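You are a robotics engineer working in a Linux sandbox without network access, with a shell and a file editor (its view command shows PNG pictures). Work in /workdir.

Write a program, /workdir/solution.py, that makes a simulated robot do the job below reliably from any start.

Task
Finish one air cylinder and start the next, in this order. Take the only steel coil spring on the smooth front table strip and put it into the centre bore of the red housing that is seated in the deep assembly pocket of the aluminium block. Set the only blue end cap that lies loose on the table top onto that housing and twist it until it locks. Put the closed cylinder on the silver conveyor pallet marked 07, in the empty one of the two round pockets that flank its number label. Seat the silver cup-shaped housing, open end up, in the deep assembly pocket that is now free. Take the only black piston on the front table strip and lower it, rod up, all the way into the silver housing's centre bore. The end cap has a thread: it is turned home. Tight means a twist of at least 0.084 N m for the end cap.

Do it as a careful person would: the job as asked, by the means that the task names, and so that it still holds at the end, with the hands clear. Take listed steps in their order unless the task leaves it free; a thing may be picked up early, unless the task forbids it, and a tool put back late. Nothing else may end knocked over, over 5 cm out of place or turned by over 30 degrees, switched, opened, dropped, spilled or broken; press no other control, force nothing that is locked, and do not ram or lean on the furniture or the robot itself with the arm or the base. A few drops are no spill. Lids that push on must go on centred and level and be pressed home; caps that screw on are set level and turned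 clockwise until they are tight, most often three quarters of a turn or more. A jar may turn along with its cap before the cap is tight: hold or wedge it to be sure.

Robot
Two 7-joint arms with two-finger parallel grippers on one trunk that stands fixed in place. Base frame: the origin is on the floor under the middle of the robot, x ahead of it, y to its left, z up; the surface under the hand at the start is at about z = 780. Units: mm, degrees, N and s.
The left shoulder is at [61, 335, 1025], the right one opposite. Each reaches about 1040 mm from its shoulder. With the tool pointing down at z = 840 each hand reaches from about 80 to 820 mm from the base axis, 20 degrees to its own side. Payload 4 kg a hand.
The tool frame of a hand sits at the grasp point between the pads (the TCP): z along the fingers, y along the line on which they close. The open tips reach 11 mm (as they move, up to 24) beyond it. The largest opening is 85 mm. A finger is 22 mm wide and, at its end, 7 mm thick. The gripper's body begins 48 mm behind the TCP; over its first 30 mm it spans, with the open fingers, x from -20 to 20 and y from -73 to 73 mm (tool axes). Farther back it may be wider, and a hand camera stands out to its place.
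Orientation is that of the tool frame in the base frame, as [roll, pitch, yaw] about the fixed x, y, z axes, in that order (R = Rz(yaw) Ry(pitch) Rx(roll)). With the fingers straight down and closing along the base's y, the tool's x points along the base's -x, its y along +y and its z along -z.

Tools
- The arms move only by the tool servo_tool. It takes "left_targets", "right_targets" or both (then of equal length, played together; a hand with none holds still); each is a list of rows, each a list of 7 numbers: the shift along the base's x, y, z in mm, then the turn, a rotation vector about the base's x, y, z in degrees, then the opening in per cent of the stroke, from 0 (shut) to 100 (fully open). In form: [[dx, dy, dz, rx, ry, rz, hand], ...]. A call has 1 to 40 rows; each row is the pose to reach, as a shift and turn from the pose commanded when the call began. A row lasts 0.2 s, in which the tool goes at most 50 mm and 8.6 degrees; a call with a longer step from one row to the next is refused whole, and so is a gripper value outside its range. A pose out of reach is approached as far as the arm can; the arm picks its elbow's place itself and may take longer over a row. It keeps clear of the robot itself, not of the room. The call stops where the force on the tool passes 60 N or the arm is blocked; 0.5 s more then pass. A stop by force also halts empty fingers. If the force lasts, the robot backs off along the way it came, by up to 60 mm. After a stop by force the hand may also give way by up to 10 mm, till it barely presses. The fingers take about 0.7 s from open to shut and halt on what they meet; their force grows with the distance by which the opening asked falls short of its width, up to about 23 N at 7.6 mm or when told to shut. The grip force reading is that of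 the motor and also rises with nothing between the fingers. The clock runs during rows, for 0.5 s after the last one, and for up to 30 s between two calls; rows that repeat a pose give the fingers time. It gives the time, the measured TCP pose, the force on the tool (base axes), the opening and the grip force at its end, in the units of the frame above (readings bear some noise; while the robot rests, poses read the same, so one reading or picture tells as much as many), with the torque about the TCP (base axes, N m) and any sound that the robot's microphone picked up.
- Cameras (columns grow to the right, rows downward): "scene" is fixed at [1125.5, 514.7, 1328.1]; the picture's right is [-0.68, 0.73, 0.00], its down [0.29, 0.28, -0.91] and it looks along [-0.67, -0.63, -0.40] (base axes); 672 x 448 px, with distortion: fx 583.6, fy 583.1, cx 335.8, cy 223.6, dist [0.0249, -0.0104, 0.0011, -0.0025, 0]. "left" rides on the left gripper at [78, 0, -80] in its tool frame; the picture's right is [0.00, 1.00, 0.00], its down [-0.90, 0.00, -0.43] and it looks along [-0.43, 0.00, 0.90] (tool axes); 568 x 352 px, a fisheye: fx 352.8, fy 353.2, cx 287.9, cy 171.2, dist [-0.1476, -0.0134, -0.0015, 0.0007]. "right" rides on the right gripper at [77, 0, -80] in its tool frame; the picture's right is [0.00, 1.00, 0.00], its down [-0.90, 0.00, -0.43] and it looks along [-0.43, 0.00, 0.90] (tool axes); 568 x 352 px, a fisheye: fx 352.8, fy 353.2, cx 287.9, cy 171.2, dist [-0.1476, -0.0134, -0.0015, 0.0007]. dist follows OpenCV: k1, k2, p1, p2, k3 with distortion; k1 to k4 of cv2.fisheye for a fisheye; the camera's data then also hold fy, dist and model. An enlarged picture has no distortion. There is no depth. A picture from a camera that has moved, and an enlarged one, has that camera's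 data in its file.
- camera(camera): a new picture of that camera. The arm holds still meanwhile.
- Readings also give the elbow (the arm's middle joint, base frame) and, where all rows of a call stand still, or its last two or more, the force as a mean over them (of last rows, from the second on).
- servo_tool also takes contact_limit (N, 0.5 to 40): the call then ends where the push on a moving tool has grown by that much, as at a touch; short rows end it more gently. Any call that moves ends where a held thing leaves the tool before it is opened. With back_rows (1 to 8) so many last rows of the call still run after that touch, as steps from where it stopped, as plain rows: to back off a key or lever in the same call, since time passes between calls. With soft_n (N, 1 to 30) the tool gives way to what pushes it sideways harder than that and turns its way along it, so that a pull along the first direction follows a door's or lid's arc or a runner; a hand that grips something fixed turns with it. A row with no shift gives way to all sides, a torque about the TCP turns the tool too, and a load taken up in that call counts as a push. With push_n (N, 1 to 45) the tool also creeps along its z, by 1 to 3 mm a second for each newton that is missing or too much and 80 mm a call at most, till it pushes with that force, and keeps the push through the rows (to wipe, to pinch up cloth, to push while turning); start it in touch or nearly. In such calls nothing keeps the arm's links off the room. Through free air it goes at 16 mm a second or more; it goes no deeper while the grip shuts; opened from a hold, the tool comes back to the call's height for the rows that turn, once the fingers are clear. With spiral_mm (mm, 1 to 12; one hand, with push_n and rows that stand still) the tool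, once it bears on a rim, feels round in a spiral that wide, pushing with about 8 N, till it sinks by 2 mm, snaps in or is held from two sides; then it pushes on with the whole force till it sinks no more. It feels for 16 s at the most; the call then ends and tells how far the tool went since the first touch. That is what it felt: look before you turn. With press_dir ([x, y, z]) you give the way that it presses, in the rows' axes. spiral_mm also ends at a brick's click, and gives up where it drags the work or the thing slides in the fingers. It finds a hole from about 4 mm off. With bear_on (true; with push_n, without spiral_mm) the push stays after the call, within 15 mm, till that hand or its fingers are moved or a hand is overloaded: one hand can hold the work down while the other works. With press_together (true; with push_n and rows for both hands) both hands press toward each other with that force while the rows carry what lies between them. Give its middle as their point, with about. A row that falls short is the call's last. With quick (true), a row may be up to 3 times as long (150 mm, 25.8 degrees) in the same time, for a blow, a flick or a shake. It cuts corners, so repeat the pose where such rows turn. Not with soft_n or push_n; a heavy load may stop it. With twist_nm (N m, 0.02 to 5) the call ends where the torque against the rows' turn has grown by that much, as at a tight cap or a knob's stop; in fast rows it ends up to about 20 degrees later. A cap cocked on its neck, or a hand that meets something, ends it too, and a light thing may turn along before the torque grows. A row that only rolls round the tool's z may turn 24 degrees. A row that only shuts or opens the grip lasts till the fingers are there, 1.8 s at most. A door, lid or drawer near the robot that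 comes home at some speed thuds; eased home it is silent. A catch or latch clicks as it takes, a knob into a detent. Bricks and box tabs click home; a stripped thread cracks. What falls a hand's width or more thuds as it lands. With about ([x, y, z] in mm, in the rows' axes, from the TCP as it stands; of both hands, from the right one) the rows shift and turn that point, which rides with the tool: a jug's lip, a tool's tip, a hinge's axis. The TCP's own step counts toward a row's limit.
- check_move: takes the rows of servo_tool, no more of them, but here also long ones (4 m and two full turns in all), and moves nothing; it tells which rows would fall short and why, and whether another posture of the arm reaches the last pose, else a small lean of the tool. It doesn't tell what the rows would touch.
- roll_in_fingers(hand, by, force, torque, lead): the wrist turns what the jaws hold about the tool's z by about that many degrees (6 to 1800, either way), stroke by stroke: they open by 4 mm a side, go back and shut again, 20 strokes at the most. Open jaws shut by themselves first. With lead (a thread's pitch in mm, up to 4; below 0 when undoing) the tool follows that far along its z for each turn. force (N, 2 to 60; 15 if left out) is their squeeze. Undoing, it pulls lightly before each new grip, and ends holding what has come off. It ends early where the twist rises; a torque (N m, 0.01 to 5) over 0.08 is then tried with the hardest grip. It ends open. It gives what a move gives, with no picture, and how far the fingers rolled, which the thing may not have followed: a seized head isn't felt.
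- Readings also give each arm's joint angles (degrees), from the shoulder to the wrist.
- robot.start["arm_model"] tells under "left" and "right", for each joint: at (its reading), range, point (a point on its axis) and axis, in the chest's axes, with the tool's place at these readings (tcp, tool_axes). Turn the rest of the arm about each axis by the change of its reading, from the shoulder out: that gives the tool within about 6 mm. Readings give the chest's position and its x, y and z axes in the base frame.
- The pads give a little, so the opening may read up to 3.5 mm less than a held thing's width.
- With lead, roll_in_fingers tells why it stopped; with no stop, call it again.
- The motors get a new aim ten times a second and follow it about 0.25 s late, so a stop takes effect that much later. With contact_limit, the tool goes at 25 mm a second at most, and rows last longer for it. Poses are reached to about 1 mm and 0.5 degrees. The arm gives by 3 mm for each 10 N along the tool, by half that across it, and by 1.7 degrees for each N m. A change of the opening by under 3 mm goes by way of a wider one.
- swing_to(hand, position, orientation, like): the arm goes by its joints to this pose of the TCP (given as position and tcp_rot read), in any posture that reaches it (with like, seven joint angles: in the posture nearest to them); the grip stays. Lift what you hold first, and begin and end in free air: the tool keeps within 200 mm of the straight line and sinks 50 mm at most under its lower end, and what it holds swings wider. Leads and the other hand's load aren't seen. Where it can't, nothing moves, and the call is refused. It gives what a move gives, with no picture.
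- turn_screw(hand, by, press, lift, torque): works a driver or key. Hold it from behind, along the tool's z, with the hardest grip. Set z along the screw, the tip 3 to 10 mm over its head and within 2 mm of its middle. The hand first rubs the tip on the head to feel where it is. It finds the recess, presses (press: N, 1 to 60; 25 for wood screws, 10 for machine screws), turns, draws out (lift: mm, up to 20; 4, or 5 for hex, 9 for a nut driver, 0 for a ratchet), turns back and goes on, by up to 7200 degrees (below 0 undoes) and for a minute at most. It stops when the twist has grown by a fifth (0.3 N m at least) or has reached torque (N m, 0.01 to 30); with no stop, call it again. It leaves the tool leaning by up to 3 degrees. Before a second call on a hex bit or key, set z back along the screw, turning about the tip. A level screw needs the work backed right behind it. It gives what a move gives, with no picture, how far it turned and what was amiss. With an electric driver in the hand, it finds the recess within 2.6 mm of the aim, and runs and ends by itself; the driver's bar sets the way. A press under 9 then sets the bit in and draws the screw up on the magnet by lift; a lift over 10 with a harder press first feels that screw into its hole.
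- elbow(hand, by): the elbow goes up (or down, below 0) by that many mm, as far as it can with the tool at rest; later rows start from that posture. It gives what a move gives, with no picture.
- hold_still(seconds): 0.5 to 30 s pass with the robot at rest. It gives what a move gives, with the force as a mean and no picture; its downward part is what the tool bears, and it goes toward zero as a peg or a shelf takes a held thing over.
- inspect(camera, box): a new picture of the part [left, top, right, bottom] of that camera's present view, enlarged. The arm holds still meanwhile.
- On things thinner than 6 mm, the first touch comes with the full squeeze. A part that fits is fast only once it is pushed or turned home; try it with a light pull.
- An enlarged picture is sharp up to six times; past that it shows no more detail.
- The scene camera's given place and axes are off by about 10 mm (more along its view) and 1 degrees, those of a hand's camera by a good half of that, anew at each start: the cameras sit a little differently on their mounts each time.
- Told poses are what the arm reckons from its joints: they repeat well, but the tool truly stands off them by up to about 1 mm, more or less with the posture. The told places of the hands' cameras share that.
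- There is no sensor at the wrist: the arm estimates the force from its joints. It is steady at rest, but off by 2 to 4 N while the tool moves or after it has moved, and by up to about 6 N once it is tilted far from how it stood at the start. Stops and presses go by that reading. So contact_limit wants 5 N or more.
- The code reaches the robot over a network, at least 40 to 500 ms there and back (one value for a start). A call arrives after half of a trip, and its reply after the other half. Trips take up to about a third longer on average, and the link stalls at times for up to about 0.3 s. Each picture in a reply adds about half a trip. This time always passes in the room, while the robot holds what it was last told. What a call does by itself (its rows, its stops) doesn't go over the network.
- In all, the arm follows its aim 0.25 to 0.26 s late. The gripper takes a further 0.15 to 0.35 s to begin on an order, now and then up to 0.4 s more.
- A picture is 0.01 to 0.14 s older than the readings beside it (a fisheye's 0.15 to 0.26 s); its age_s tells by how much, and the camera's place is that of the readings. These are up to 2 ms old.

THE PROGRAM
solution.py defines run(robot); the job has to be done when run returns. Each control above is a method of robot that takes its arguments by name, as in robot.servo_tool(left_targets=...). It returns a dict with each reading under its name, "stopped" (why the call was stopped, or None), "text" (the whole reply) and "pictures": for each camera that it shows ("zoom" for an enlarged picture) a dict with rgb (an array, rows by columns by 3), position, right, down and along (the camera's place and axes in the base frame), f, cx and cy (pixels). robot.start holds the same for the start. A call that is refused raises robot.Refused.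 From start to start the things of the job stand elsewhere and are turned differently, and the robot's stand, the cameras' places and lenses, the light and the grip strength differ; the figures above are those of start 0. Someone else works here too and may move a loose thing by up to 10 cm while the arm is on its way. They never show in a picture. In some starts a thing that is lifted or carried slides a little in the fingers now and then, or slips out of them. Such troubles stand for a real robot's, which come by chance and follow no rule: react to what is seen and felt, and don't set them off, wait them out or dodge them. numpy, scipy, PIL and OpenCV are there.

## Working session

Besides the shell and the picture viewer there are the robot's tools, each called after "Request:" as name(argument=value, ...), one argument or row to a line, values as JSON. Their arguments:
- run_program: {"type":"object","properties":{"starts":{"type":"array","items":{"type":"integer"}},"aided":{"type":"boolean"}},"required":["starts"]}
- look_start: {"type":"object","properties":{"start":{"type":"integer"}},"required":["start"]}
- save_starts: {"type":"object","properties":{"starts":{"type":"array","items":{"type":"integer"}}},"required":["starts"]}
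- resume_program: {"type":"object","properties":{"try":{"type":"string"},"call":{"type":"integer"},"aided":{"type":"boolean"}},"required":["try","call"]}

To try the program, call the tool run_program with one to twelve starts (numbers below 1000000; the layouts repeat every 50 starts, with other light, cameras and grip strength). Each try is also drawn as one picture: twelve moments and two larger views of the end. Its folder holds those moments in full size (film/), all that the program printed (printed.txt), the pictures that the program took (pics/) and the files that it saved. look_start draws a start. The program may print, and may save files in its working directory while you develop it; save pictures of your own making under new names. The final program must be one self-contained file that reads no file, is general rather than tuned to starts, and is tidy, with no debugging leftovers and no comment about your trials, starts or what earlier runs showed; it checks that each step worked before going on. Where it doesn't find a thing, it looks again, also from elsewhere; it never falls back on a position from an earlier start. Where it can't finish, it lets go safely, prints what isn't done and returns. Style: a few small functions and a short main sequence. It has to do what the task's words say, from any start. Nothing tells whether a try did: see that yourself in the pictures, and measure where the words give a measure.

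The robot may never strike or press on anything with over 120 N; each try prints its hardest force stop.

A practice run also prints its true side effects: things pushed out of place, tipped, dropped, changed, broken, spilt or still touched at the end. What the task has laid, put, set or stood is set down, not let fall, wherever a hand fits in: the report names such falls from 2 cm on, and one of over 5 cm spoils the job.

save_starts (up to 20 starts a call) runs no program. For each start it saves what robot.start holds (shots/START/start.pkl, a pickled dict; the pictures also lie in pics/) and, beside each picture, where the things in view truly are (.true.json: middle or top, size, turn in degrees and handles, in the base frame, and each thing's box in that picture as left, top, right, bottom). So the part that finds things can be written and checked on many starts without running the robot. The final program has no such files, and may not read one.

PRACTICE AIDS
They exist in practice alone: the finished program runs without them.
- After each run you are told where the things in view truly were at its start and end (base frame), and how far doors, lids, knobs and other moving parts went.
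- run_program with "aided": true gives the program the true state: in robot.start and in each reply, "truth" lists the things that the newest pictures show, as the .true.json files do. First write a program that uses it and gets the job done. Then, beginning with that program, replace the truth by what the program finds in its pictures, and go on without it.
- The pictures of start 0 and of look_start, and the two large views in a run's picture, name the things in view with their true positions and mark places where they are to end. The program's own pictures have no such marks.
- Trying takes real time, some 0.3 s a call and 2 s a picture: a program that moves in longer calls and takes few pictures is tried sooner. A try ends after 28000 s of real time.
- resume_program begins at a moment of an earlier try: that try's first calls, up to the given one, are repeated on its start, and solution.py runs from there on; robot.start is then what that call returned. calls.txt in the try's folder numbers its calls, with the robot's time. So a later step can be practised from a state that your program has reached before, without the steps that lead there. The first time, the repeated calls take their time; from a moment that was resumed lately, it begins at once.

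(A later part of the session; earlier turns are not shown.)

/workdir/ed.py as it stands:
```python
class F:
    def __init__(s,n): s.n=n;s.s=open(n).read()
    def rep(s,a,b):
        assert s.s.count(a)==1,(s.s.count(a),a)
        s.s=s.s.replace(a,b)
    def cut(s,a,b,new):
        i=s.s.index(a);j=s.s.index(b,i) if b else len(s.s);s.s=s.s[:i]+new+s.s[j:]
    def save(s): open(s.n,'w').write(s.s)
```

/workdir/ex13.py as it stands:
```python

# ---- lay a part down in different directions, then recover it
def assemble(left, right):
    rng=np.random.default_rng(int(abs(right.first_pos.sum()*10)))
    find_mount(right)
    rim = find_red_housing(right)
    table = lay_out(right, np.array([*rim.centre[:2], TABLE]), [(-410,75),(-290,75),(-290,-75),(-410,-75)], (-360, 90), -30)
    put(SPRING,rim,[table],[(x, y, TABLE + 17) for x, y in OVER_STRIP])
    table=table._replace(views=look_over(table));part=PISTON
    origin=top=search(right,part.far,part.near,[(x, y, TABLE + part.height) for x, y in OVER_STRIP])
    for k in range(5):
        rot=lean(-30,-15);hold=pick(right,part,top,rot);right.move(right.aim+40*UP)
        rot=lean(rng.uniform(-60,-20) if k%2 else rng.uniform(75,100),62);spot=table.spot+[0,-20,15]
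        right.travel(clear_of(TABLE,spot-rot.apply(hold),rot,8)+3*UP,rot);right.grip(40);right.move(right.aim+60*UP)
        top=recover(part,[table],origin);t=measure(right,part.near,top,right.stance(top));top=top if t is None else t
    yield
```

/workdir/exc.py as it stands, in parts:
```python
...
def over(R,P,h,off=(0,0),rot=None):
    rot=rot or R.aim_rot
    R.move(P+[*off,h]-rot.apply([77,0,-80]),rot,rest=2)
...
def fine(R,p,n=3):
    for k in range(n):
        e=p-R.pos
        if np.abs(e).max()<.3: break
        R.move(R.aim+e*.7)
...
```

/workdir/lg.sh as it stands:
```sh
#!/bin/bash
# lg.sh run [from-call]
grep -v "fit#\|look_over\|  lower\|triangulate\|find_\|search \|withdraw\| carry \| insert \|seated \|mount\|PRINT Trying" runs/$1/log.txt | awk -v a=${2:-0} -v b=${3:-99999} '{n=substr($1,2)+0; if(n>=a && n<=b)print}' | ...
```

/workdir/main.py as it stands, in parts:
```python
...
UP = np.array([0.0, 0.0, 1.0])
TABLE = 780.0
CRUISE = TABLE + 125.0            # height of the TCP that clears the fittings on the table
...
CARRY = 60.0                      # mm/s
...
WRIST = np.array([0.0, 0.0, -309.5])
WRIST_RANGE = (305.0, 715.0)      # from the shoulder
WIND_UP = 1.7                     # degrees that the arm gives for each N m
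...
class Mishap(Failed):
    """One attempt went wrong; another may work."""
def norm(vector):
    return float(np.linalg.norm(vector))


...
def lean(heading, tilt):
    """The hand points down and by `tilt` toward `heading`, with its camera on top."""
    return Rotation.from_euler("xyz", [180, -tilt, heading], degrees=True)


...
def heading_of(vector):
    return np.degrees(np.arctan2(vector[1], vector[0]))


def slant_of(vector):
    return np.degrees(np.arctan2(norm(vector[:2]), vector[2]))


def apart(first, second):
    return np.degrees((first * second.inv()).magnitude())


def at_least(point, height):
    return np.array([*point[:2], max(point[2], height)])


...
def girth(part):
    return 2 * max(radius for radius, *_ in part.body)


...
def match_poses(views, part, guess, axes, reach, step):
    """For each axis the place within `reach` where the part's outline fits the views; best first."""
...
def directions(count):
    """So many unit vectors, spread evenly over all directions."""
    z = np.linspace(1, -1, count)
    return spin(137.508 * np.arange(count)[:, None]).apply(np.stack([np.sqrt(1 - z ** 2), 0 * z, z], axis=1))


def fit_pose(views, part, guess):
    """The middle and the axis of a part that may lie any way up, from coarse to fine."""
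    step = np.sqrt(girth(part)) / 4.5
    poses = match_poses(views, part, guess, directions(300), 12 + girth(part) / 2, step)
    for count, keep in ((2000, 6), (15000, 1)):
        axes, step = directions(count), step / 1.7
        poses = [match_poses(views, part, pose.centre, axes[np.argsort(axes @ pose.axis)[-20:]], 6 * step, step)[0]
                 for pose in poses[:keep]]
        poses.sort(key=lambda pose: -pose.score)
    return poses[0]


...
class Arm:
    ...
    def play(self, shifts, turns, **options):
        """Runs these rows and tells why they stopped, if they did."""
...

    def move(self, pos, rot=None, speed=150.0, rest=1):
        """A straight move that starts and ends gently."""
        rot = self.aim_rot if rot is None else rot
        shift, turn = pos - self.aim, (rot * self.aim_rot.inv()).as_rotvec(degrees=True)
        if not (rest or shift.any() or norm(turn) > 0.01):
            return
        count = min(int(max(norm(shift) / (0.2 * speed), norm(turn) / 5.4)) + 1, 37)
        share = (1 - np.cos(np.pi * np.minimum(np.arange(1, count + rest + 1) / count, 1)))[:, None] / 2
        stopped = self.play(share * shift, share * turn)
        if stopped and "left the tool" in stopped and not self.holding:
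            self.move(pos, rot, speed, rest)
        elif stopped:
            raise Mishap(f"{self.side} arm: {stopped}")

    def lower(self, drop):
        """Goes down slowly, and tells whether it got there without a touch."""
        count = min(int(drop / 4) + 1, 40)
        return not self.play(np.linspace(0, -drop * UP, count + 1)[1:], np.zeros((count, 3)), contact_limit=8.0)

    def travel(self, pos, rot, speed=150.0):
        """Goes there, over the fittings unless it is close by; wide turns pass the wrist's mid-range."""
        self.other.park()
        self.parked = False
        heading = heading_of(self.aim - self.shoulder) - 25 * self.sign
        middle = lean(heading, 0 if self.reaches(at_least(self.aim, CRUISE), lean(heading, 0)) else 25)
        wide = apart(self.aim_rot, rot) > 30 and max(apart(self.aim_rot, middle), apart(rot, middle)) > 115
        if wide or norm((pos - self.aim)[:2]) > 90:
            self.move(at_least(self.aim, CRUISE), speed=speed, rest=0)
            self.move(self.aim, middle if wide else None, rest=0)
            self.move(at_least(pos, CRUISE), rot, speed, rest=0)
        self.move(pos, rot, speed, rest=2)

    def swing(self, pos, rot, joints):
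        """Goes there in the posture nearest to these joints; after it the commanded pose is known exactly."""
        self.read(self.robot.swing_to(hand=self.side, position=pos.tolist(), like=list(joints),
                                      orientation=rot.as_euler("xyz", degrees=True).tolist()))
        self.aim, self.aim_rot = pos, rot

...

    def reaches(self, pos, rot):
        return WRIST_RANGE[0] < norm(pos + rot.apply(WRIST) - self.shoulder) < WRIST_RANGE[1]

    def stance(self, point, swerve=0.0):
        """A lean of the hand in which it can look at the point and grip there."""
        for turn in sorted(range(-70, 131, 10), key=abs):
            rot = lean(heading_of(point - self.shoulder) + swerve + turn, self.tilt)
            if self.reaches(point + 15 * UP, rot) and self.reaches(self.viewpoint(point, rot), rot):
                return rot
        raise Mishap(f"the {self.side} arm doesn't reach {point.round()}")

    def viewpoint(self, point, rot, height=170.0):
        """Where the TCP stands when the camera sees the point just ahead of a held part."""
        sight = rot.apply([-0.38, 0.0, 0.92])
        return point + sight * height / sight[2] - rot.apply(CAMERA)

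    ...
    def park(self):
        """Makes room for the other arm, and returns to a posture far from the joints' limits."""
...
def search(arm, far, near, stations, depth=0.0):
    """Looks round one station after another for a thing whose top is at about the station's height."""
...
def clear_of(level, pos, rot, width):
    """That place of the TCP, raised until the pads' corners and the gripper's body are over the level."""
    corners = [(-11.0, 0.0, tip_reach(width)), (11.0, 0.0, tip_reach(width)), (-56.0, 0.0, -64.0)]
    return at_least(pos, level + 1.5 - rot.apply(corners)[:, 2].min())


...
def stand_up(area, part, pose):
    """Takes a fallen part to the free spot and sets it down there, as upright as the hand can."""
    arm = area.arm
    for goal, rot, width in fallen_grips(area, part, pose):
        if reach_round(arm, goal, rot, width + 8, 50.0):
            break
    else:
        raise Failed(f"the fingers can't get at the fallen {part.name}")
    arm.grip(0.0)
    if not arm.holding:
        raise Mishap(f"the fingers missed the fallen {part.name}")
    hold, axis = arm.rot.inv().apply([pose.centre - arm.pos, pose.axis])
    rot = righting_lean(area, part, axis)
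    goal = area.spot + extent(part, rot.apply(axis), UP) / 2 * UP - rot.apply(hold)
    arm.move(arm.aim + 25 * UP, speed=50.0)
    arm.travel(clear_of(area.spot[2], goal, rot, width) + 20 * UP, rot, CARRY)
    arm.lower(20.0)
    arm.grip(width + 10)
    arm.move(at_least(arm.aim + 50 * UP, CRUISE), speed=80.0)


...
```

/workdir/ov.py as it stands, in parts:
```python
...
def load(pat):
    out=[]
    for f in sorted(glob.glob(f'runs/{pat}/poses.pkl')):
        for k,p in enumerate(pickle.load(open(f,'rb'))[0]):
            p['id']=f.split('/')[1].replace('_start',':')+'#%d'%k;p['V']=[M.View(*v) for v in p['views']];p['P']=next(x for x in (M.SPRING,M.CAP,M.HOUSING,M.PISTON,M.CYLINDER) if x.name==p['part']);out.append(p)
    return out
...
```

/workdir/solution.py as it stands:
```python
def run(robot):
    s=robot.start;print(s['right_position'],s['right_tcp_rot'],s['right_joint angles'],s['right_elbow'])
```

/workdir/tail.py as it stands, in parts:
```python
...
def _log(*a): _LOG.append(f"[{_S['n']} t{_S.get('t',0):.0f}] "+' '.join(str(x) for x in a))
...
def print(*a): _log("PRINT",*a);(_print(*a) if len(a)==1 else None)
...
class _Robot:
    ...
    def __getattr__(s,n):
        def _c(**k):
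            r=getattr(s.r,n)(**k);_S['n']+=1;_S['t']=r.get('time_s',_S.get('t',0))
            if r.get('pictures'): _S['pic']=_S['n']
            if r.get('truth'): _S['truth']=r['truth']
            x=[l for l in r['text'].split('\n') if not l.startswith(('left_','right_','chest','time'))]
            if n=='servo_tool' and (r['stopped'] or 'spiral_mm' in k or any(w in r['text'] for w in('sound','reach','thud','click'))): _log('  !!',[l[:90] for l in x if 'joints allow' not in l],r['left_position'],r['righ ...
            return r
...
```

```bash
cd /workdir && python3 - <<'EOF'
import pickle,numpy as np
np.set_printoptions(suppress=True,precision=2,linewidth=200)
s=pickle.load(open('shots/7/start.pkl','rb'));m=s['arm_model']['right']
for k,v in m.items(): print(k,np.array(v).tolist())
EOF
grep -c GO runs/031_start8/log.txt; grep "GO.*False\|GO home" runs/031_start8/log.txt | cut -c1-260; grep "GO spot" runs/031_start8/log.txt | head -12 | cut -c1-200
```

```text
at [76.67, -10.08, 41.77, 76.08, 7.12, 111.21, 147.26]
range [[-175.0, 175.0], [-126.0, 126.0], [-175.0, 175.0], [2.0, 145.0], [-175.0, 175.0], [-117.0, 117.0], [-175.0, 175.0]]
point [[60.0, -330.0, -128.4], [65.2, -331.2, 0.0], [62.9, -368.5, 207.1], [50.8, -399.2, 415.0], [210.5, -289.1, 491.5], [293.4, -235.6, 530.0], [293.5, -235.2, 362.6]]
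axis [[0.0, 0.0, 1.0], [-0.9731, 0.2306, 0.0], [0.0404, 0.1703, -0.9846], [-0.5744, 0.8102, 0.1166], [-0.7838, -0.5034, -0.3636], [-0.5408, 0.8412, 0.0011], [-0.001, -0.0019, 1.0]]
slides [False, False, False, False, False, False, False]
tcp [293.7, -234.9, 220.5]
tool_axes [[-1.0, 0.0002, -0.001], [0.0002, 1.0, 0.0019], [0.001, 0.0019, -1.0]]
111
[8 t23] GO home [45.7, 18.2, 10.6, 121.4, 34.9, 31.0, -84.6]
[42 t112] GO view False [ 374. -252.  860.] h -62 t 25 w 322 115 wb 38 [ -10.   78. -103.  125.   72.  117.  175.] [ 463. -413. 1115.] [' 7 at its end (1 is at the shoulder); short by 5.0 mm and 4.0 degrees)']
[186 t470] GO view False [ 384. -335.  860.] h -77 t 25 w 320 115 wb 23 [ -23.   74. -110.  120.   66.  117.  175.] [ 425. -503. 1145.] ['7 at its end (1 is at the shoulder); short by 16.0 mm and 3.0 degrees)']
[18 t53] GO spot True [434. -12. 855.] h -30 t 74 w 486 -85 wb 76 [  92.   63.   26.   99.   54.   63. -149.] [  51.   46. 1214.] 
[34 t90] GO spot True [434. -12. 855.] h -30 t 74 w 486 -85 wb 76 [  77.   60.    2.   98.   69.   79. -158.] [ 147.   25. 1233.] 
[50 t148] GO spot True [434. -12. 855.] h -30 t 74 w 486 -85 wb 76 [  93.   63.   26.   99.   54.   63. -149.] [  48.   46. 1213.] 
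[70 t202] GO spot True [484. -12. 855.] h -30 t 0 w 532 140 wb 37 [ 23.  43. -23.  84.  18.  57. -81.] [ 325. -222. 1334.] 
[88 t243] GO spot True [484. -12. 855.] h -30 t 60 w 495 -15 wb 67 [  80.   54.   20.   98.   56.   55. -140.] [ 127.    3. 1273.] 
[104 t279] GO spot True [ 484. -112.  855.] h -30 t 74 w 407 -85 wb 66 [  92.   65.   39.  115.   63.   43. -160.] [  52.   52. 1201.] 
[120 t314] GO spot True [434. -12. 855.] h -30 t 0 w 493 140 wb 41 [ 23.  40. -28.  92.  22.  54. -89.] [ 308. -231. 1350.] 
[134 t343] GO spot True [484. -12. 855.] h -30 t 0 w 532 140 wb 37 [ 24.  43. -22.  84.  18.  57. -81.] [ 321. -219. 1336.] 
[150 t386] GO spot True [ 434. -112.  855.] h -30 t 60 w 384 -15 wb 68 [  88.   49.   29.  120.   63.   43. -155.] [  76.   -9. 1296.] 
[168 t428] GO spot True [484. -12. 855.] h -30 t 0 w 532 140 wb 37 [ 32.  41.  -9.  84.   7.  55. -73.] [ 298. -191. 1343.] 
[193 t499] GO spot True [484. -12. 855.] h -30 t 60 w 495 -15 wb 67 [  93.   60.   44.   98.   35.   43. -124.] [  46.   37. 1231.] 
[205 t523] GO spot True [484. -12. 855.] h -30 t 0 w 532 140 wb 37 [ 44.  41.  12.  85.  -9.  56. -60.] [ 262. -144. 1343.] 
```

Request:
resume_program(
  try="033_start7",
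  call=303,
)

```text
start 7: the program ran to its end; ended at 519 s after 0 calls; force stops 0; side effects: none; picture: runs/034_start7/film.png
truly, at the start (base frame, mm): coil spring middle [420.0, -120.0, 788.0], turned -90.0 degrees; housing in block top [794.0, -202.0, 810.0], turned -90.0 degrees; cylinder housing middle [794.0, -202.0, 819.0], turned -40.0 degrees; rear right pocket of pallet seven top [782.0, 163.0, 936.0], turned -90.0 degrees; cylinder housing middle [409.0, -183.0, 792.0], turned -49.0 degrees; deep assembly pocket top [794.0, -202.0, 807.0], turned -90.0 degrees; piston middle [403.0, -291.0, 790.0], turned -66.0 degrees; housing silver top [409.0, -183.0, 783.0], turned -160.0 degrees; cylinder housing middle [663.0, 163.0, 948.0], turned -35.0 degrees; conveyor pallet middle [715.0, 196.0, 922.0], turned -90.0 degrees
truly, at the end (base frame, mm): coil spring middle [794.0, -201.0, 822.0], turned -81.0 degrees; housing in block top [794.0, -202.0, 810.0], turned -90.0 degrees; cylinder housing middle [794.0, -202.0, 819.0], turned -40.0 degrees; rear right pocket of pallet seven top [782.0, 163.0, 936.0], turned -90.0 degrees; cylinder housing middle [409.0, -183.0, 792.0], turned -49.0 degrees; deep assembly pocket top [794.0, -202.0, 807.0], turned -90.0 degrees; piston middle [413.0, -101.0, 787.0], turned -132.0 degrees; housing silver top [409.0, -183.0, 783.0], turned -160.0 degrees; cylinder housing middle [663.0, 163.0, 948.0], turned -35.0 degrees; conveyor pallet middle [715.0, 196.0, 922.0], turned -90.0 degrees; end cap middle [687.0, -270.0, 784.0], turned -90.0 degrees; duct cover middle [747.0, -124.0, 809.0], turned -90.0 degrees
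truly, parts that move: spring slide slides from 0 (shut) to 80 (open) mm: 0 at the start, 0 to 0 on the way, 0 at the end; plate clamp knob turns from 0 (shut) to 360 (open) degrees: 0 at the start, 0 to 0 on the way, 0 at the end; conveyor clamp knob turns from 0 (shut) to 360 (open) degrees: 0 at the start, 0 to 0 on the way, 0 at the end; outer left cupboard door turns from 0 (shut) to 100 (open) degrees: 0 at the start, 0 to 0 on the way, 0 at the end
[380.6, -85.1, 905.0] [172.7, -5.3, 109.4] [-1.6, 88.6, -126.0, 114.2, -99.1, -117.3, 175.2] [480.0, -357.0, 1039.9]
```

```bash
cd /workdir && cat > e5.py <<'EOF'
from ed import F
f=F('main.py')
f.cut("    def move(self, pos, rot=None","    def lower(",'''    def move(self, pos, rot=None, speed=150.0, rest=1):
        """A move that starts and ends gently; it is straight unless the wrist comes too near the shoulder."""
        rot = self.aim_rot if rot is None else rot
        shift, turn = pos - self.aim, (rot * self.aim_rot.inv()).as_rotvec(degrees=True)
        if not rest and norm(shift) + norm(turn) < 0.01:
            return
        count = int(norm(shift) / (0.2 * speed) + norm(turn) / 5.4) + 1
        shares = (1 - np.cos(np.pi * np.minimum(np.arange(1, count + rest + 1) / count, 1)))[:, None] / 2
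        rots = Rotation.from_rotvec(shares * turn, degrees=True) * self.aim_rot
        places = self.aim + shares * shift
        wrists = places + rots.apply(WRIST) - self.shoulder
        places += wrists * np.maximum((WRIST_RANGE[0] - 25) / np.linalg.norm(wrists, axis=1, keepdims=True) - 1, 0)
        for rows in np.array_split(range(len(places)), len(places) // 40 + 1):
            stopped = self.play(places[rows] - self.aim, (rots[rows] * self.aim_rot.inv()).as_rotvec(degrees=True))
            if stopped and "left the tool" in stopped and not self.holding:
                return self.move(pos, rot, speed, rest)
            if stopped:
                raise Mishap(stopped.split(";")[0])

''')
f.cut("    def travel(","    def swing(",'''    def cruise(self, pos, rot, speed=150.0):
        """Goes there, over the fittings unless it is close by; wide turns pass the wrist's mid-range."""
        self.parked = False
        middle = lean(heading_of(self.aim - self.shoulder) - 25 * self.sign, 0)
        turning = apart(self.aim_rot, rot) > 30
        if turning or norm((pos - self.aim)[:2]) > 100:
            self.move(at_least(self.aim, CRUISE), speed=speed, rest=0)
            if turning and apart(self.aim_rot, middle) + apart(rot, middle) > 160:
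                self.move(self.aim, middle if self.reaches(self.aim, middle) else self.stance(self.aim), rest=0)
            self.move(at_least(pos, CRUISE), rot, speed, rest=0)
        self.move(pos, rot, speed, rest=2)

    def travel(self, pos, rot):
        """Cruises there once the other arm is out of the way; an empty hand tries again from its home."""
        self.other.park()
        try:
            self.cruise(pos, rot)
        except Mishap:
            if self.holding:
                raise
            self.park()
            self.cruise(pos, rot)

''')
f.rep("self.move(self.aim, middle if self.reaches(self.aim, middle) else self.stance(self.aim), rest=0)","self.move(self.aim, middle, rest=0)")
f.rep("        middle = lean(heading_of(self.aim - self.shoulder) - 25 * self.sign, 0)\n","""        heading = heading_of(self.aim - self.shoulder) - 25 * self.sign
        middle = lean(heading, 0 if self.reaches(at_least(self.aim, CRUISE), lean(heading, 0)) else 25)
""")
f.rep("sorted(range(-70, 131, 10), key=abs)","(*range(0, 131, 10), *range(-10, -71, -10))")
f.rep("arm.travel(clear_of(area.spot[2], goal, rot, width) + 20 * UP, rot, CARRY)","arm.cruise(clear_of(area.spot[2], goal, rot, width) + 20 * UP, rot, CARRY)")
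f.rep('''    poses = match_poses(views, part, guess, directions(300), 12 + girth(part) / 2, step)
''','''    axes = [axis for axis in directions(300) if part.width > 30 or slant_of(axis) < 125]
    poses = match_poses(views, part, guess, axes, 12 + girth(part) / 2, step)
''')
f.rep('''"""The middle and the axis of a part that may lie any way up, from coarse to fine."""''','''"""The middle and the axis of a part, from coarse to fine; only a wide one can lie upside down."""''')
f.save()
f=F('tail.py')
f.rep("r['left_position'],r['right_position'])","r['left_position'],r['right_position'],np.round(r['right_joint angles']) if 'reach' in r['text'] else '')")
f.save()
EOF
python3 e5.py && cat main.py tail.py ex13.py > solution.py
```

```text
(no output)
```

Request:
run_program(
  starts=[7],
  aided=true,
)

```text
start 7: the program ran to its end; ended at 72 s after 46 calls; force stops 0; side effects: none; picture: runs/035_start7/film.png
truly, at the start (base frame, mm): coil spring middle [420.0, -120.0, 788.0], turned -90.0 degrees; housing in block top [794.0, -202.0, 810.0], turned -90.0 degrees; cylinder housing middle [794.0, -202.0, 819.0], turned -40.0 degrees; rear right pocket of pallet seven top [782.0, 163.0, 936.0], turned -90.0 degrees; cylinder housing middle [409.0, -183.0, 792.0], turned -49.0 degrees; deep assembly pocket top [794.0, -202.0, 807.0], turned -90.0 degrees; piston middle [403.0, -291.0, 790.0], turned -66.0 degrees; housing silver top [409.0, -183.0, 783.0], turned -160.0 degrees; cylinder housing middle [663.0, 163.0, 948.0], turned -35.0 degrees; conveyor pallet middle [715.0, 196.0, 922.0], turned -90.0 degrees
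truly, at the end (base frame, mm): coil spring middle [420.0, -120.0, 788.0], turned -90.0 degrees; housing in block top [794.0, -202.0, 810.0], turned -90.0 degrees; cylinder housing middle [794.0, -202.0, 819.0], turned -40.0 degrees; rear right pocket of pallet seven top [782.0, 163.0, 936.0], turned -90.0 degrees; cylinder housing middle [409.0, -183.0, 792.0], turned -49.0 degrees; deep assembly pocket top [794.0, -202.0, 807.0], turned -90.0 degrees; piston middle [403.0, -291.0, 790.0], turned -66.0 degrees; housing silver top [409.0, -183.0, 783.0], turned -160.0 degrees; end cap middle [687.0, -270.0, 784.0], turned -90.0 degrees; cylinder housing middle [663.0, 163.0, 948.0], turned -35.0 degrees; conveyor pallet middle [715.0, 196.0, 922.0], turned -90.0 degrees; duct cover middle [747.0, -124.0, 809.0], turned -90.0 degrees; relay middle [542.0, -523.0, 791.0], turned -87.0 degrees; piston middle [794.0, -202.0, 820.0], turned -90.0 degrees; circuit board middle [555.0, -560.0, 783.0], turned -87.0 degrees; three-pole terminal block middle [574.0, -562.0, 791.0], turned -87.0 degrees
truly, parts that move: spring slide slides from 0 (shut) to 80 (open) mm: 0 at the start, 0 to 0 on the way, 0 at the end; plate clamp knob turns from 0 (shut) to 360 (open) degrees: 0 at the start, 0 to 0 on the way, 0 at the end; conveyor clamp knob turns from 0 (shut) to 360 (open) degrees: 0 at the start, 0 to 0 on the way, 0 at the end
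TypeError('Arm.travel() takes 3 positional arguments but 4 were given')
```

```bash
cd /workdir && ./lg.sh 035_start7 70 | grep -v " new \| pick \|stand_up\|recover"
```

```text
(no output)
```

```bash
cd /workdir && python3 - <<'EOF'
from ed import F
f=F('main.py')
f.rep("    def travel(self, pos, rot):","    def travel(self, pos, rot, speed=150.0):")
f.s=f.s.replace("self.cruise(pos, rot)","self.cruise(pos, rot, speed)")
f.rep("arm.cruise(clear_of","arm.travel(clear_of")
f.save()
EOF
cat main.py tail.py ex13.py > solution.py; python3 -m pyflakes main.py 2>&1 | head
```

```text
python3.13: No module named pyflakes
```

Request:
run_program(
  starts=[7],
  aided=true,
)

```text
start 7: the program ran to its end; ended at 310 s after 167 calls; force stops 0; side effects: none; picture: runs/036_start7/film.png
truly, at the start (base frame, mm): coil spring middle [420.0, -120.0, 788.0], turned -90.0 degrees; housing in block top [794.0, -202.0, 810.0], turned -90.0 degrees; cylinder housing middle [794.0, -202.0, 819.0], turned -40.0 degrees; rear right pocket of pallet seven top [782.0, 163.0, 936.0], turned -90.0 degrees; cylinder housing middle [409.0, -183.0, 792.0], turned -49.0 degrees; deep assembly pocket top [794.0, -202.0, 807.0], turned -90.0 degrees; piston middle [403.0, -291.0, 790.0], turned -66.0 degrees; housing silver top [409.0, -183.0, 783.0], turned -160.0 degrees; cylinder housing middle [663.0, 163.0, 948.0], turned -35.0 degrees; conveyor pallet middle [715.0, 196.0, 922.0], turned -90.0 degrees
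truly, at the end (base frame, mm): coil spring middle [795.0, -202.0, 822.0], turned -134.0 degrees; housing in block top [794.0, -202.0, 810.0], turned -90.0 degrees; cylinder housing middle [794.0, -202.0, 819.0], turned -40.0 degrees; rear right pocket of pallet seven top [782.0, 163.0, 936.0], turned -90.0 degrees; cylinder housing middle [409.0, -183.0, 792.0], turned -49.0 degrees; deep assembly pocket top [794.0, -202.0, 807.0], turned -90.0 degrees; piston middle [482.0, -117.0, 787.0], turned 48.0 degrees; housing silver top [409.0, -183.0, 783.0], turned -160.0 degrees; relay middle [542.0, -523.0, 791.0], turned -87.0 degrees; three-pole terminal block middle [574.0, -562.0, 791.0], turned -87.0 degrees; circuit board middle [555.0, -560.0, 783.0], turned -87.0 degrees; cylinder housing middle [663.0, 163.0, 948.0], turned -35.0 degrees; capacitor middle [542.0, -598.0, 796.0], turned -87.0 degrees; conveyor pallet middle [715.0, 196.0, 922.0], turned -90.0 degrees; duct cover middle [747.0, -475.0, 809.0], turned -90.0 degrees; end cap middle [687.0, -270.0, 784.0], turned -90.0 degrees
truly, parts that move: spring slide slides from 0 (shut) to 80 (open) mm: 0 at the start, 0 to 0 on the way, 0 at the end; plate clamp knob turns from 0 (shut) to 360 (open) degrees: 0 at the start, 0 to 0 on the way, 0 at the end; conveyor clamp knob turns from 0 (shut) to 360 (open) degrees: 0 at the start, 0 to 0 on the way, 0 at the end; outer left cupboard door turns from 0 (shut) to 100 (open) degrees: 0 at the start, 0 to 0 on the way, 0 at the end
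Stopped: out of reach. Not done: spring into the red housing; end cap on and tight; cylinder onto pallet 07; silver housing into the block; piston into the silver housing.
```

```bash
cd /workdir && ./lg.sh 036_start7 70 | grep -v " new \| pick \|stand_up\|recover"
```

```text
[86 t138] reach_round [ 414.7 -295.9 811.6] [180. 15. -30.] True [ 415.1 -296. 812.1]
[87 t140] grip (0.0,) pos [ 415.2 -296. 812.1] F [ 1.7 -1.5 1.8] w 7.6 ['pis 404,-289,791 y-66 t1']
[92 t153] grip (40,) pos [ 433.8 -139.6 813.5] F [-0.6 -4.3 -0.5] w 40.4 ['pis 434,-132,787 y-38 t108']
[115 t182] pose#0 [ 435.1 -130.9 787.3] tilt 107 head -102 score 137.6 q 0.70 ([434.0, -132.0, 787.0], 108)
[120 t202] reach_round [ 433.7 -137.5 805.6] [ 180. 0. -102.] True [ 433.6 -137.5 805.1]
[121 t204] grip (0.0,) pos [ 433.5 -137.2 806.1] F [ 2.9 -1.5 0.7] w 18.8 ['pis 435,-133,787 y-39 t108']
[127 t225] !! ['row 6 (right hand): the force on the tool changed by as much as was asked; the '] [422.9, -104.5, 814.3] 
[128 t227] grip (29.4,) pos [ 422.9 -104.5 814.3] F [ 1.5 -0.2 3. ] w 29.2 ['pis 425,-103,790 y110 t0']
[150 t261] pose#1 [ 425.6 -101.2 789.3] tilt 0 head 0 score 150.2 q 0.68 ([425.0, -103.0, 790.0], 0)
[156 t278] reach_round [ 437.2 -107.8 811.6] [180. 15. -30.] True [ 436.8 -108.2 811. ]
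[157 t280] grip (0.0,) pos [ 436.8 -108.1 811.3] F [ 2.4 -1.4 1.4] w 7.6 ['pis 426,-101,791 y111 t1']
[161 t291] !! ['right hand out of reach, approached as far as the arm can: row 16 (row 16: joint 7 at its '] [430.7, -122.7, 904.4] [ 87. 120. 152. 120. 101. -106. -175.]
[161 t291] PRINT Stopped: out of reach. Not done: spring into the red housing; end cap on and tight; cylinder onto pallet 07; silver housing into the block; piston into t
[162 t292] grip (0.0,) pos [ 430.8 -122.8 904.6] F [ 1.2 -1.2 -0.9] w 7.6 ['pis 441,-132,885 y100 t66']
[163 t293] !! ['right hand out of reach, approached as far as the arm can: row 2 (row 2: the arm would mee'] [430.6, -123.0, 901.3] [ 85. 121. 155. 120. 100. -109. -175.]
[164 t295] !! ['heard: thud'] [430.5, -122.9, 901.3] 
[164 t295] grip (15.6,) pos [ 430.5 -122.9 901.3] F [ 0.6 -1. 1.2] w 15.6 []
```

```bash
cd /workdir && cat > ex12.py <<'EOF'

def assemble(left, right):
    rng=np.random.default_rng(2);a=right
    rd=a.read
    def read(r): rd(r);a.el=r['right_elbow'];a.low=min(a.low,a.el[2])
    a.read=read;a.low=2000
    def go(tag,p,rot):
        a.low=2000;t0=_S.get('t',0)
        try: a.cruise(p,rot);ok=True
        except Mishap: ok=False
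        w=p+rot.apply(WRIST)-a.shoulder
        e=rot.as_euler('xyz',degrees=True)
        _log('GO',tag,ok,p.round(),'h',round(e[2]),'t',round(-e[1]),'w',round(norm(w[:2])),round(w[2]),'wb',round(heading_of(w)),np.round(a.joints),'low',round(a.low),'dt',round(_S['t']-t0))
        if not ok: a.park()
        return ok
    for k in range(40):
        p=np.array([rng.uniform(310,560),rng.uniform(-380,60),TABLE+55]);rot=a.stance(p-40*UP)
        go('view',a.viewpoint(p-40*UP,rot),rot)
        r=lean(rng.uniform(-180,180),rng.choice([-26,-18,0]))
        if a.reaches(p-20*UP,r) and a.reaches(at_least(p,CRUISE),r):
            if go('grip',p+40*UP,r) and k%2==0:
                r=lean(-30,rng.choice([0,60,60,74]));go('spot',np.array([rng.choice([434,484]),rng.choice([-12,-112]),TABLE+75.]),r)
    yield
EOF
cat main.py tail.py ex12.py > solution.py
```

```text
(no output)
```

Request:
run_program(
  starts=[8],
  aided=true,
)

```text
start 8: the program ran to its end; ended at 842 s after 309 calls; force stops 0; side effects: none; picture: runs/037_start8/film.png
truly, at the start (base frame, mm): coil spring middle [436.0, 13.0, 788.0], turned -162.0 degrees; housing in block top [794.0, -102.0, 810.0], turned -90.0 degrees; cylinder housing middle [794.0, -102.0, 819.0], turned -40.0 degrees; rear right pocket of pallet seven top [782.0, 263.0, 936.0], turned -90.0 degrees; cylinder housing middle [437.0, -100.0, 792.0], turned -90.0 degrees; deep assembly pocket top [794.0, -102.0, 807.0], turned -90.0 degrees; piston middle [437.0, -200.0, 790.0], turned -90.0 degrees; housing silver top [437.0, -100.0, 783.0], turned 159.0 degrees; cylinder housing middle [663.0, 263.0, 948.0], turned -35.0 degrees; conveyor pallet middle [715.0, 296.0, 922.0], turned -90.0 degrees
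truly, at the end (base frame, mm): coil spring middle [436.0, 13.0, 788.0], turned -162.0 degrees; housing in block top [794.0, -102.0, 810.0], turned -90.0 degrees; cylinder housing middle [794.0, -102.0, 819.0], turned -40.0 degrees; rear right pocket of pallet seven top [782.0, 263.0, 936.0], turned -90.0 degrees; cylinder housing middle [437.0, -100.0, 792.0], turned -90.0 degrees; deep assembly pocket top [794.0, -102.0, 807.0], turned -90.0 degrees; piston middle [437.0, -200.0, 790.0], turned -90.0 degrees; housing silver top [437.0, -100.0, 783.0], turned 159.0 degrees; cylinder housing middle [663.0, 263.0, 948.0], turned -35.0 degrees; relay middle [542.0, -423.0, 791.0], turned -87.0 degrees; conveyor pallet middle [715.0, 296.0, 922.0], turned -90.0 degrees; capacitor middle [542.0, -498.0, 796.0], turned -87.0 degrees; three-pole terminal block middle [574.0, -462.0, 791.0], turned -87.0 degrees; circuit board middle [555.0, -460.0, 783.0], turned -87.0 degrees; two-pole terminal block middle [580.0, -553.0, 787.0], turned -65.0 degrees; duct cover middle [747.0, -375.0, 809.0], turned -90.0 degrees
truly, parts that move: conveyor clamp knob turns from 0 (shut) to 360 (open) degrees: 0 at the start, 0 to 0 on the way, 0 at the end; outer left cupboard door turns from 0 (shut) to 100 (open) degrees: 0 at the start, 0 to 0 on the way, 0 at the end; plate clamp knob turns from 0 (shut) to 360 (open) degrees: 0 at the start, 0 to 0 on the way, 0 at the end
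```

```bash
cd /workdir && cat > go.py <<'EOF'
import sys,re,numpy as np
L=[l.strip() for l in open(f'runs/{sys.argv[1]}/log.txt') if ' GO ' in l];print(len(L));last=-9
for i,l in enumerate(L):
    if 'False' in l or int(re.search(r'low (\d+)',l)[1])<1170:
        if last!=i-1: print('  ',re.sub(r' +',' ',L[i-1].replace('.','')))
        print('*',re.sub(r' +',' ',l.replace('.','')));last=i
EOF
python3 go.py 037_start8
```

```text
91
   [40 t123] GO view True [ 451 -239 860] h 47 t 25 w 301 115 wb 0 [ 32 25 42 131 106 -38 -63] low 1401 dt 8
* [43 t130] GO grip False [ 481 -208 875] h -113 t -26 w 368 128 wb 0 [ 47 71 106 108 105 -117 -175] low 1154 dt 7
   [67 t198] GO view True [ 484 -116 860] h 27 t 25 w 345 115 wb 27 [ 36 25 12 123 141 -9 -141] low 1406 dt 7
* [69 t203] GO grip False [522 -96 875] h -34 t 0 w 519 160 wb 27 [ 64 85 121 91 95 -118 -175] low 1059 dt 5
   [90 t266] GO view True [ 386 -193 860] h 79 t 25 w 301 115 wb 3 [-31 28 -42 130 165 -22 -95] low 1301 dt 9
* [93 t273] GO grip False [ 395 -150 875] h -102 t 0 w 382 160 wb 29 [ 70 82 125 114 113 -117 -175] low 1074 dt 8
   [115 t337] GO view True [ 460 -214 860] h 17 t 25 w 286 115 wb 17 [ 58 28 56 134 96 -26 -95] low 1329 dt 10
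* [118 t344] GO grip False [ 501 -201 875] h -109 t -18 w 411 144 wb 6 [ 51 75 110 102 104 -117 -176] low 1129 dt 7
   [199 t550] GO grip True [381 20 875] h 166 t -26 w 431 128 wb 64 [ 98 40 54 108 168 -36 -60] low 1346 dt 8
* [202 t560] GO spot False [484 -12 855] h -30 t 0 w 532 140 wb 37 [ 74 82 117 86 96 -117 -175] low 1077 dt 10
```

```bash
cd /workdir && cat > e6.py <<'EOF'
from ed import F
f=F('main.py')
f.cut("    def stance(","    def viewpoint(",'''    def bend(self, pos, rot):
        """The angle between hand and forearm; where it is small, the wrist may flip over."""
        wrist = pos + rot.apply(WRIST) - self.shoulder
        corner = np.arccos((FOREARM ** 2 + wrist @ wrist - UPPER_ARM ** 2) / (2 * FOREARM * norm(wrist)))
        forearm = lean(heading_of(wrist), 180 - slant_of(wrist) - np.degrees(corner))
        return slant_of((forearm.inv() * rot).apply(UP))

    def stance(self, point, swerve=0.0):
        """A lean of the hand in which it can look at the point and grip there."""
        for turn in (*range(0, -121, -10), *range(10, 71, 10)):
            rot = lean(heading_of(point - self.shoulder) + swerve + turn, self.tilt)
            places = (point + 15 * UP, self.viewpoint(point, rot))
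            if all(self.reaches(pos, rot) and self.bend(pos, rot) > 20 for pos in places):
                return rot
        raise Mishap(f"the {self.side} arm doesn't reach {point.round()}")

''')
f.rep("WRIST_RANGE = (305.0","UPPER_ARM, FOREARM = 421.0, 314.0\nWRIST_RANGE = (305.0")
f.save()
EOF
python3 e6.py; cat > st.py <<'EOF'
import main as M, numpy as np
class A(M.Arm):
    def __init__(s,g,t): s.shoulder=np.array([61.,335*g,1025]);s.tilt=t;s.side='r'
a=A(-1,25);l=A(1,50)
def d(a,p,sw=0,h=270):
    p=np.array(p,float)
    try: r=a.stance(p,sw);return '%d/%d(%d,%d)'%(r.as_euler('xyz',degrees=True)[2],round(r.as_euler('xyz',degrees=True)[2]-M.heading_of(p-a.shoulder)),a.bend(a.viewpoint(p,r),r),a.bend(a.viewpoint(p,r,h),r))
    except M.Mishap: return None
for B in ((794,-202),(794,-102),(844,-202),(844,-102)):
    print(B,*[d(a,[B[0]+x,B[1]+y,780.]) for x,y in M.OVER_TABLE])
    print('   cap',d(a,[B[0]-107,B[1]-68,788]),'rim',d(a,[*B,832]),'Lrim',d(l,[*B,836]),'pal',d(l,[B[0]-12,B[1]+365,940],-25),*[d(l,[B[0]-12+x,B[1]+365+y,940]) for x,y in M.OVER_PALLET])
print(l.bend(np.array([500,420,1080.]),M.lean(0,25)),l.bend(l.viewpoint(np.array([730,230,930.]),M.lean(-20,35),270),M.lean(-20,35)),[ (round(l.bend(np.array([x,y,905.]),M.lean(-45,25))),round(a.bend(np.array([x,y,905.]),M.lean(-20,25)))) for x,y in ((450, -170), (400, -200), (480, -140), (420, -130), (470, -230), (380, -160))])
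EOF
python3 st.py; cat main.py tail.py ex12.py > solution.py
```

```text
(794, -202) -24/-70(39,56) -17/-50(30,46) -14/-40(27,41) -9/-30(26,40) 16/0(25,39) 4/0(22,36) -24/-30(24,37) -32/-40(25,40) -80/-60(34,52) -59/-70(39,56)
   cap -14/-20(23,37) rim 10/0(36,50) Lrim -56/-20(25,31) pal -38/-25(32,42) -38/-20(26,35) -30/-20(27,36) -33/-20(26,35)
(794, -102) 14/-40(25,40) 3/-40(25,40) -5/-40(29,43) 8/-20(23,37) 24/0(30,43) 13/0(24,37) -14/-30(25,39) -20/-40(26,40) -74/-70(39,56) -33/-60(35,52)
   cap -5/-20(25,39) rim 17/0(40,53) Lrim -50/-20(23,28) pal -30/-25(32,42) -30/-20(27,36) -21/-20(27,36) -25/-20(26,35)
(844, -202) -10/-50(30,46) -10/-40(25,40) -17/-40(29,43) -1/-20(24,37) 15/0(32,45) 4/0(28,41) -24/-30(27,41) -33/-40(27,41) -58/-40(24,40) -41/-50(30,46)
   cap 5/0(22,36) rim 9/0(43,57) Lrim None pal -37/-25(33,42) -37/-20(26,35) -29/-20(26,35) -32/-20(26,35)
(844, -102) 9/-40(25,40) 0/-40(27,41) 1/-30(25,38) 26/0(22,36) 22/0(37,50) 12/0(30,43) -5/-20(22,36) -22/-40(28,42) -54/-50(30,46) -17/-40(24,40)
   cap 13/0(24,38) rim 16/0(47,62) Lrim -49/-20(25,30) pal -30/-25(32,42) -29/-20(26,35) -21/-20(26,35) -25/-20(26,35)
50.36640445851361 42.02604238365928 [(31, 34), (32, 32), (30, 36), (26, 37), (38, 28), (27, 36)]
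```

Request:
run_program(
  starts=[8],
  aided=true,
)

```text
start 8: the program ran to its end; ended at 969 s after 346 calls; force stops 0; side effects: none; picture: runs/038_start8/film.png
truly, at the start (base frame, mm): coil spring middle [436.0, 13.0, 788.0], turned -162.0 degrees; housing in block top [794.0, -102.0, 810.0], turned -90.0 degrees; cylinder housing middle [794.0, -102.0, 819.0], turned -40.0 degrees; rear right pocket of pallet seven top [782.0, 263.0, 936.0], turned -90.0 degrees; cylinder housing middle [437.0, -100.0, 792.0], turned -90.0 degrees; deep assembly pocket top [794.0, -102.0, 807.0], turned -90.0 degrees; piston middle [437.0, -200.0, 790.0], turned -90.0 degrees; housing silver top [437.0, -100.0, 783.0], turned 159.0 degrees; cylinder housing middle [663.0, 263.0, 948.0], turned -35.0 degrees; conveyor pallet middle [715.0, 296.0, 922.0], turned -90.0 degrees
truly, at the end (base frame, mm): coil spring middle [436.0, 13.0, 788.0], turned -162.0 degrees; housing in block top [794.0, -102.0, 810.0], turned -90.0 degrees; cylinder housing middle [794.0, -102.0, 819.0], turned -40.0 degrees; rear right pocket of pallet seven top [782.0, 263.0, 936.0], turned -90.0 degrees; cylinder housing middle [437.0, -100.0, 792.0], turned -90.0 degrees; deep assembly pocket top [794.0, -102.0, 807.0], turned -90.0 degrees; piston middle [437.0, -200.0, 790.0], turned -90.0 degrees; housing silver top [437.0, -100.0, 783.0], turned 159.0 degrees; cylinder housing middle [663.0, 263.0, 948.0], turned -35.0 degrees; relay middle [542.0, -423.0, 791.0], turned -87.0 degrees; conveyor pallet middle [715.0, 296.0, 922.0], turned -90.0 degrees; capacitor middle [542.0, -498.0, 796.0], turned -87.0 degrees; three-pole terminal block middle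 [574.0, -462.0, 791.0], turned -87.0 degrees; circuit board middle [555.0, -460.0, 783.0], turned -87.0 degrees; two-pole terminal block middle [580.0, -553.0, 787.0], turned -65.0 degrees; duct cover middle [747.0, -375.0, 809.0], turned -90.0 degrees
truly, parts that move: conveyor clamp knob turns from 0 (shut) to 360 (open) degrees: 0 at the start, 0 to 0 on the way, 0 at the end; outer left cupboard door turns from 0 (shut) to 100 (open) degrees: 0 at the start, 0 to 0 on the way, 0 at the end; plate clamp knob turns from 0 (shut) to 360 (open) degrees: 0 at the start, 0 to 0 on the way, 0 at the end
```

```bash
cd /workdir && python3 go.py 038_start8; python3 - <<'EOF'
import re,numpy as np
for tag in('view','grip','spot'):
    J=np.array([[float(x) for x in re.findall(r'\[([^]]*)\] low',l)[0].split()] for l in open('/workdir/runs/038_start8/log.txt') if ' GO '+tag in l]);print(tag,J.min(0),J.max(0))
EOF
```

```text
95
   [28 t91] GO grip True [ 474 -133 875] h -126 t -26 w 346 128 wb 16 [-34 58 -84 120 78 48 146] low 1254 dt 13
* [30 t95] GO spot False [ 434 -112 855] h -30 t 60 w 384 -15 wb 68 [ -16 101 -137 114 93 114 175] low 951 dt 4
view [   2.   21.  -36.  105.   28.   21. -164.] [ 74.  35.  20. 133.  68.  58. -77.]
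grip [ -49.   22.  -84.   55.  -28.   28. -141.] [ 40.  61.  18. 124.  81.  96. 146.]
spot [ -16.   32. -137.   93.   14.   32. -168.] [ 94. 101.  42. 121.  93. 114. 175.]
```

```bash
cd /workdir && cat > e7.py <<'EOF'
from ed import F
f=F('main.py')
f.cut("    def stance(","    def viewpoint(",'''    def stance(self, point, swerve=0.0):
        """A lean of the hand in which it can look at the point and grip there, if possible with a bent wrist."""
        leans = [lean(heading_of(point - self.shoulder) + swerve + turn, self.tilt)
                 for turn in (*range(0, -121, -10), *range(10, 71, 10))]
        leans = [rot for rot in leans if self.reaches(point + 15 * UP, rot) and self.reaches(self.viewpoint(point, rot), rot)]
        if not leans:
            raise Mishap(f"the {self.side} arm doesn't reach {point.round()}")
        return max(leans, key=lambda rot: min(self.bend(point + 15 * UP, rot), 18))

''')
f.rep('''    def reaches(self, pos, rot):
        return WRIST_RANGE[0] < norm(pos + rot.apply(WRIST) - self.shoulder) < WRIST_RANGE[1]
''','''    def neutral(self, pos, tilt=0.0):
        """The lean at that place in which the wrist can turn equally far both ways."""
        return lean(heading_of(pos - self.shoulder) - 20 * self.sign, tilt)

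    def reaches(self, pos, rot):
        span = norm(pos + rot.apply(WRIST) - self.shoulder)
        return WRIST_RANGE[0] < span < WRIST_RANGE[1] and apart(rot, self.neutral(pos)) < 155
''')
f.rep('''        heading = heading_of(self.aim - self.shoulder) - 25 * self.sign
        middle = lean(heading, 0 if self.reaches(at_least(self.aim, CRUISE), lean(heading, 0)) else 25)
        turning = apart(self.aim_rot, rot) > 30
        if turning or norm((pos - self.aim)[:2]) > 100:
            self.move(at_least(self.aim, CRUISE), speed=speed, rest=0)
''','''        turning = apart(self.aim_rot, rot) > 30
        if turning or norm((pos - self.aim)[:2]) > 100:
            self.move(at_least(self.aim, CRUISE), speed=speed, rest=0)
            middle = self.neutral(self.aim, 0.0 if self.reaches(self.aim, self.neutral(self.aim)) else 25.0)
''')
f.save()
f=F('tail.py')
f.rep("            if r.get('truth'):","""            for sd in('left','right'):
                j=r.get(sd+'_joint angles')
                if j and (j[5]<5 or abs(j[4])>110 or r[sd+'_elbow'][2]<1100) and _S.get('w'+sd,-99)<_S['n']-25: _S['w'+sd]=_S['n'];_log('  POSTURE',sd,np.round(j),r[sd+'_position'],r[sd+'_tcp_rot'])
            if r.get('truth'):""")
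f.save()
EOF
python3 e7.py; python3 st.py | grep cap; cat main.py tail.py > solution.py
```

```text
Traceback (most recent call last):
  File "/workdir/st.py", line 10, in <module>
    print(B,*[d(a,[B[0]+x,B[1]+y,780.]) for x,y in M.OVER_TABLE])
              ~^^^^^^^^^^^^^^^^^^^^^^^^
  File "/workdir/st.py", line 7, in d
    try: r=a.stance(p,sw);return '%d/%d(%d,%d)'%(r.as_euler('xyz',degrees=True)[2],round(r.as_euler('xyz',degrees=True)[2]-M.heading_of(p-a.shoulder)),a.bend(a.viewpoint(p,r),r),a.bend(a.viewpoint(p,r,h),r))
           ~~~~~~~~^^^^^^
  File "/workdir/main.py", line 493, in stance
    leans = [rot for rot in leans if self.reaches(point + 15 * UP, rot) and self.reaches(self.viewpoint(point, rot), rot)]
                                     ~~~~~~~~~~~~^^^^^^^^^^^^^^^^^^^^^^
  File "/workdir/main.py", line 480, in reaches
    return WRIST_RANGE[0] < span < WRIST_RANGE[1] and apart(rot, self.neutral(pos)) < 155
                                                                 ~~~~~~~~~~~~^^^^^
  File "/workdir/main.py", line 476, in neutral
    return lean(heading_of(pos - self.shoulder) - 20 * self.sign, tilt)
                                                       ^^^^^^^^^
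AttributeError: 'A' object has no attribute 'sign'
```

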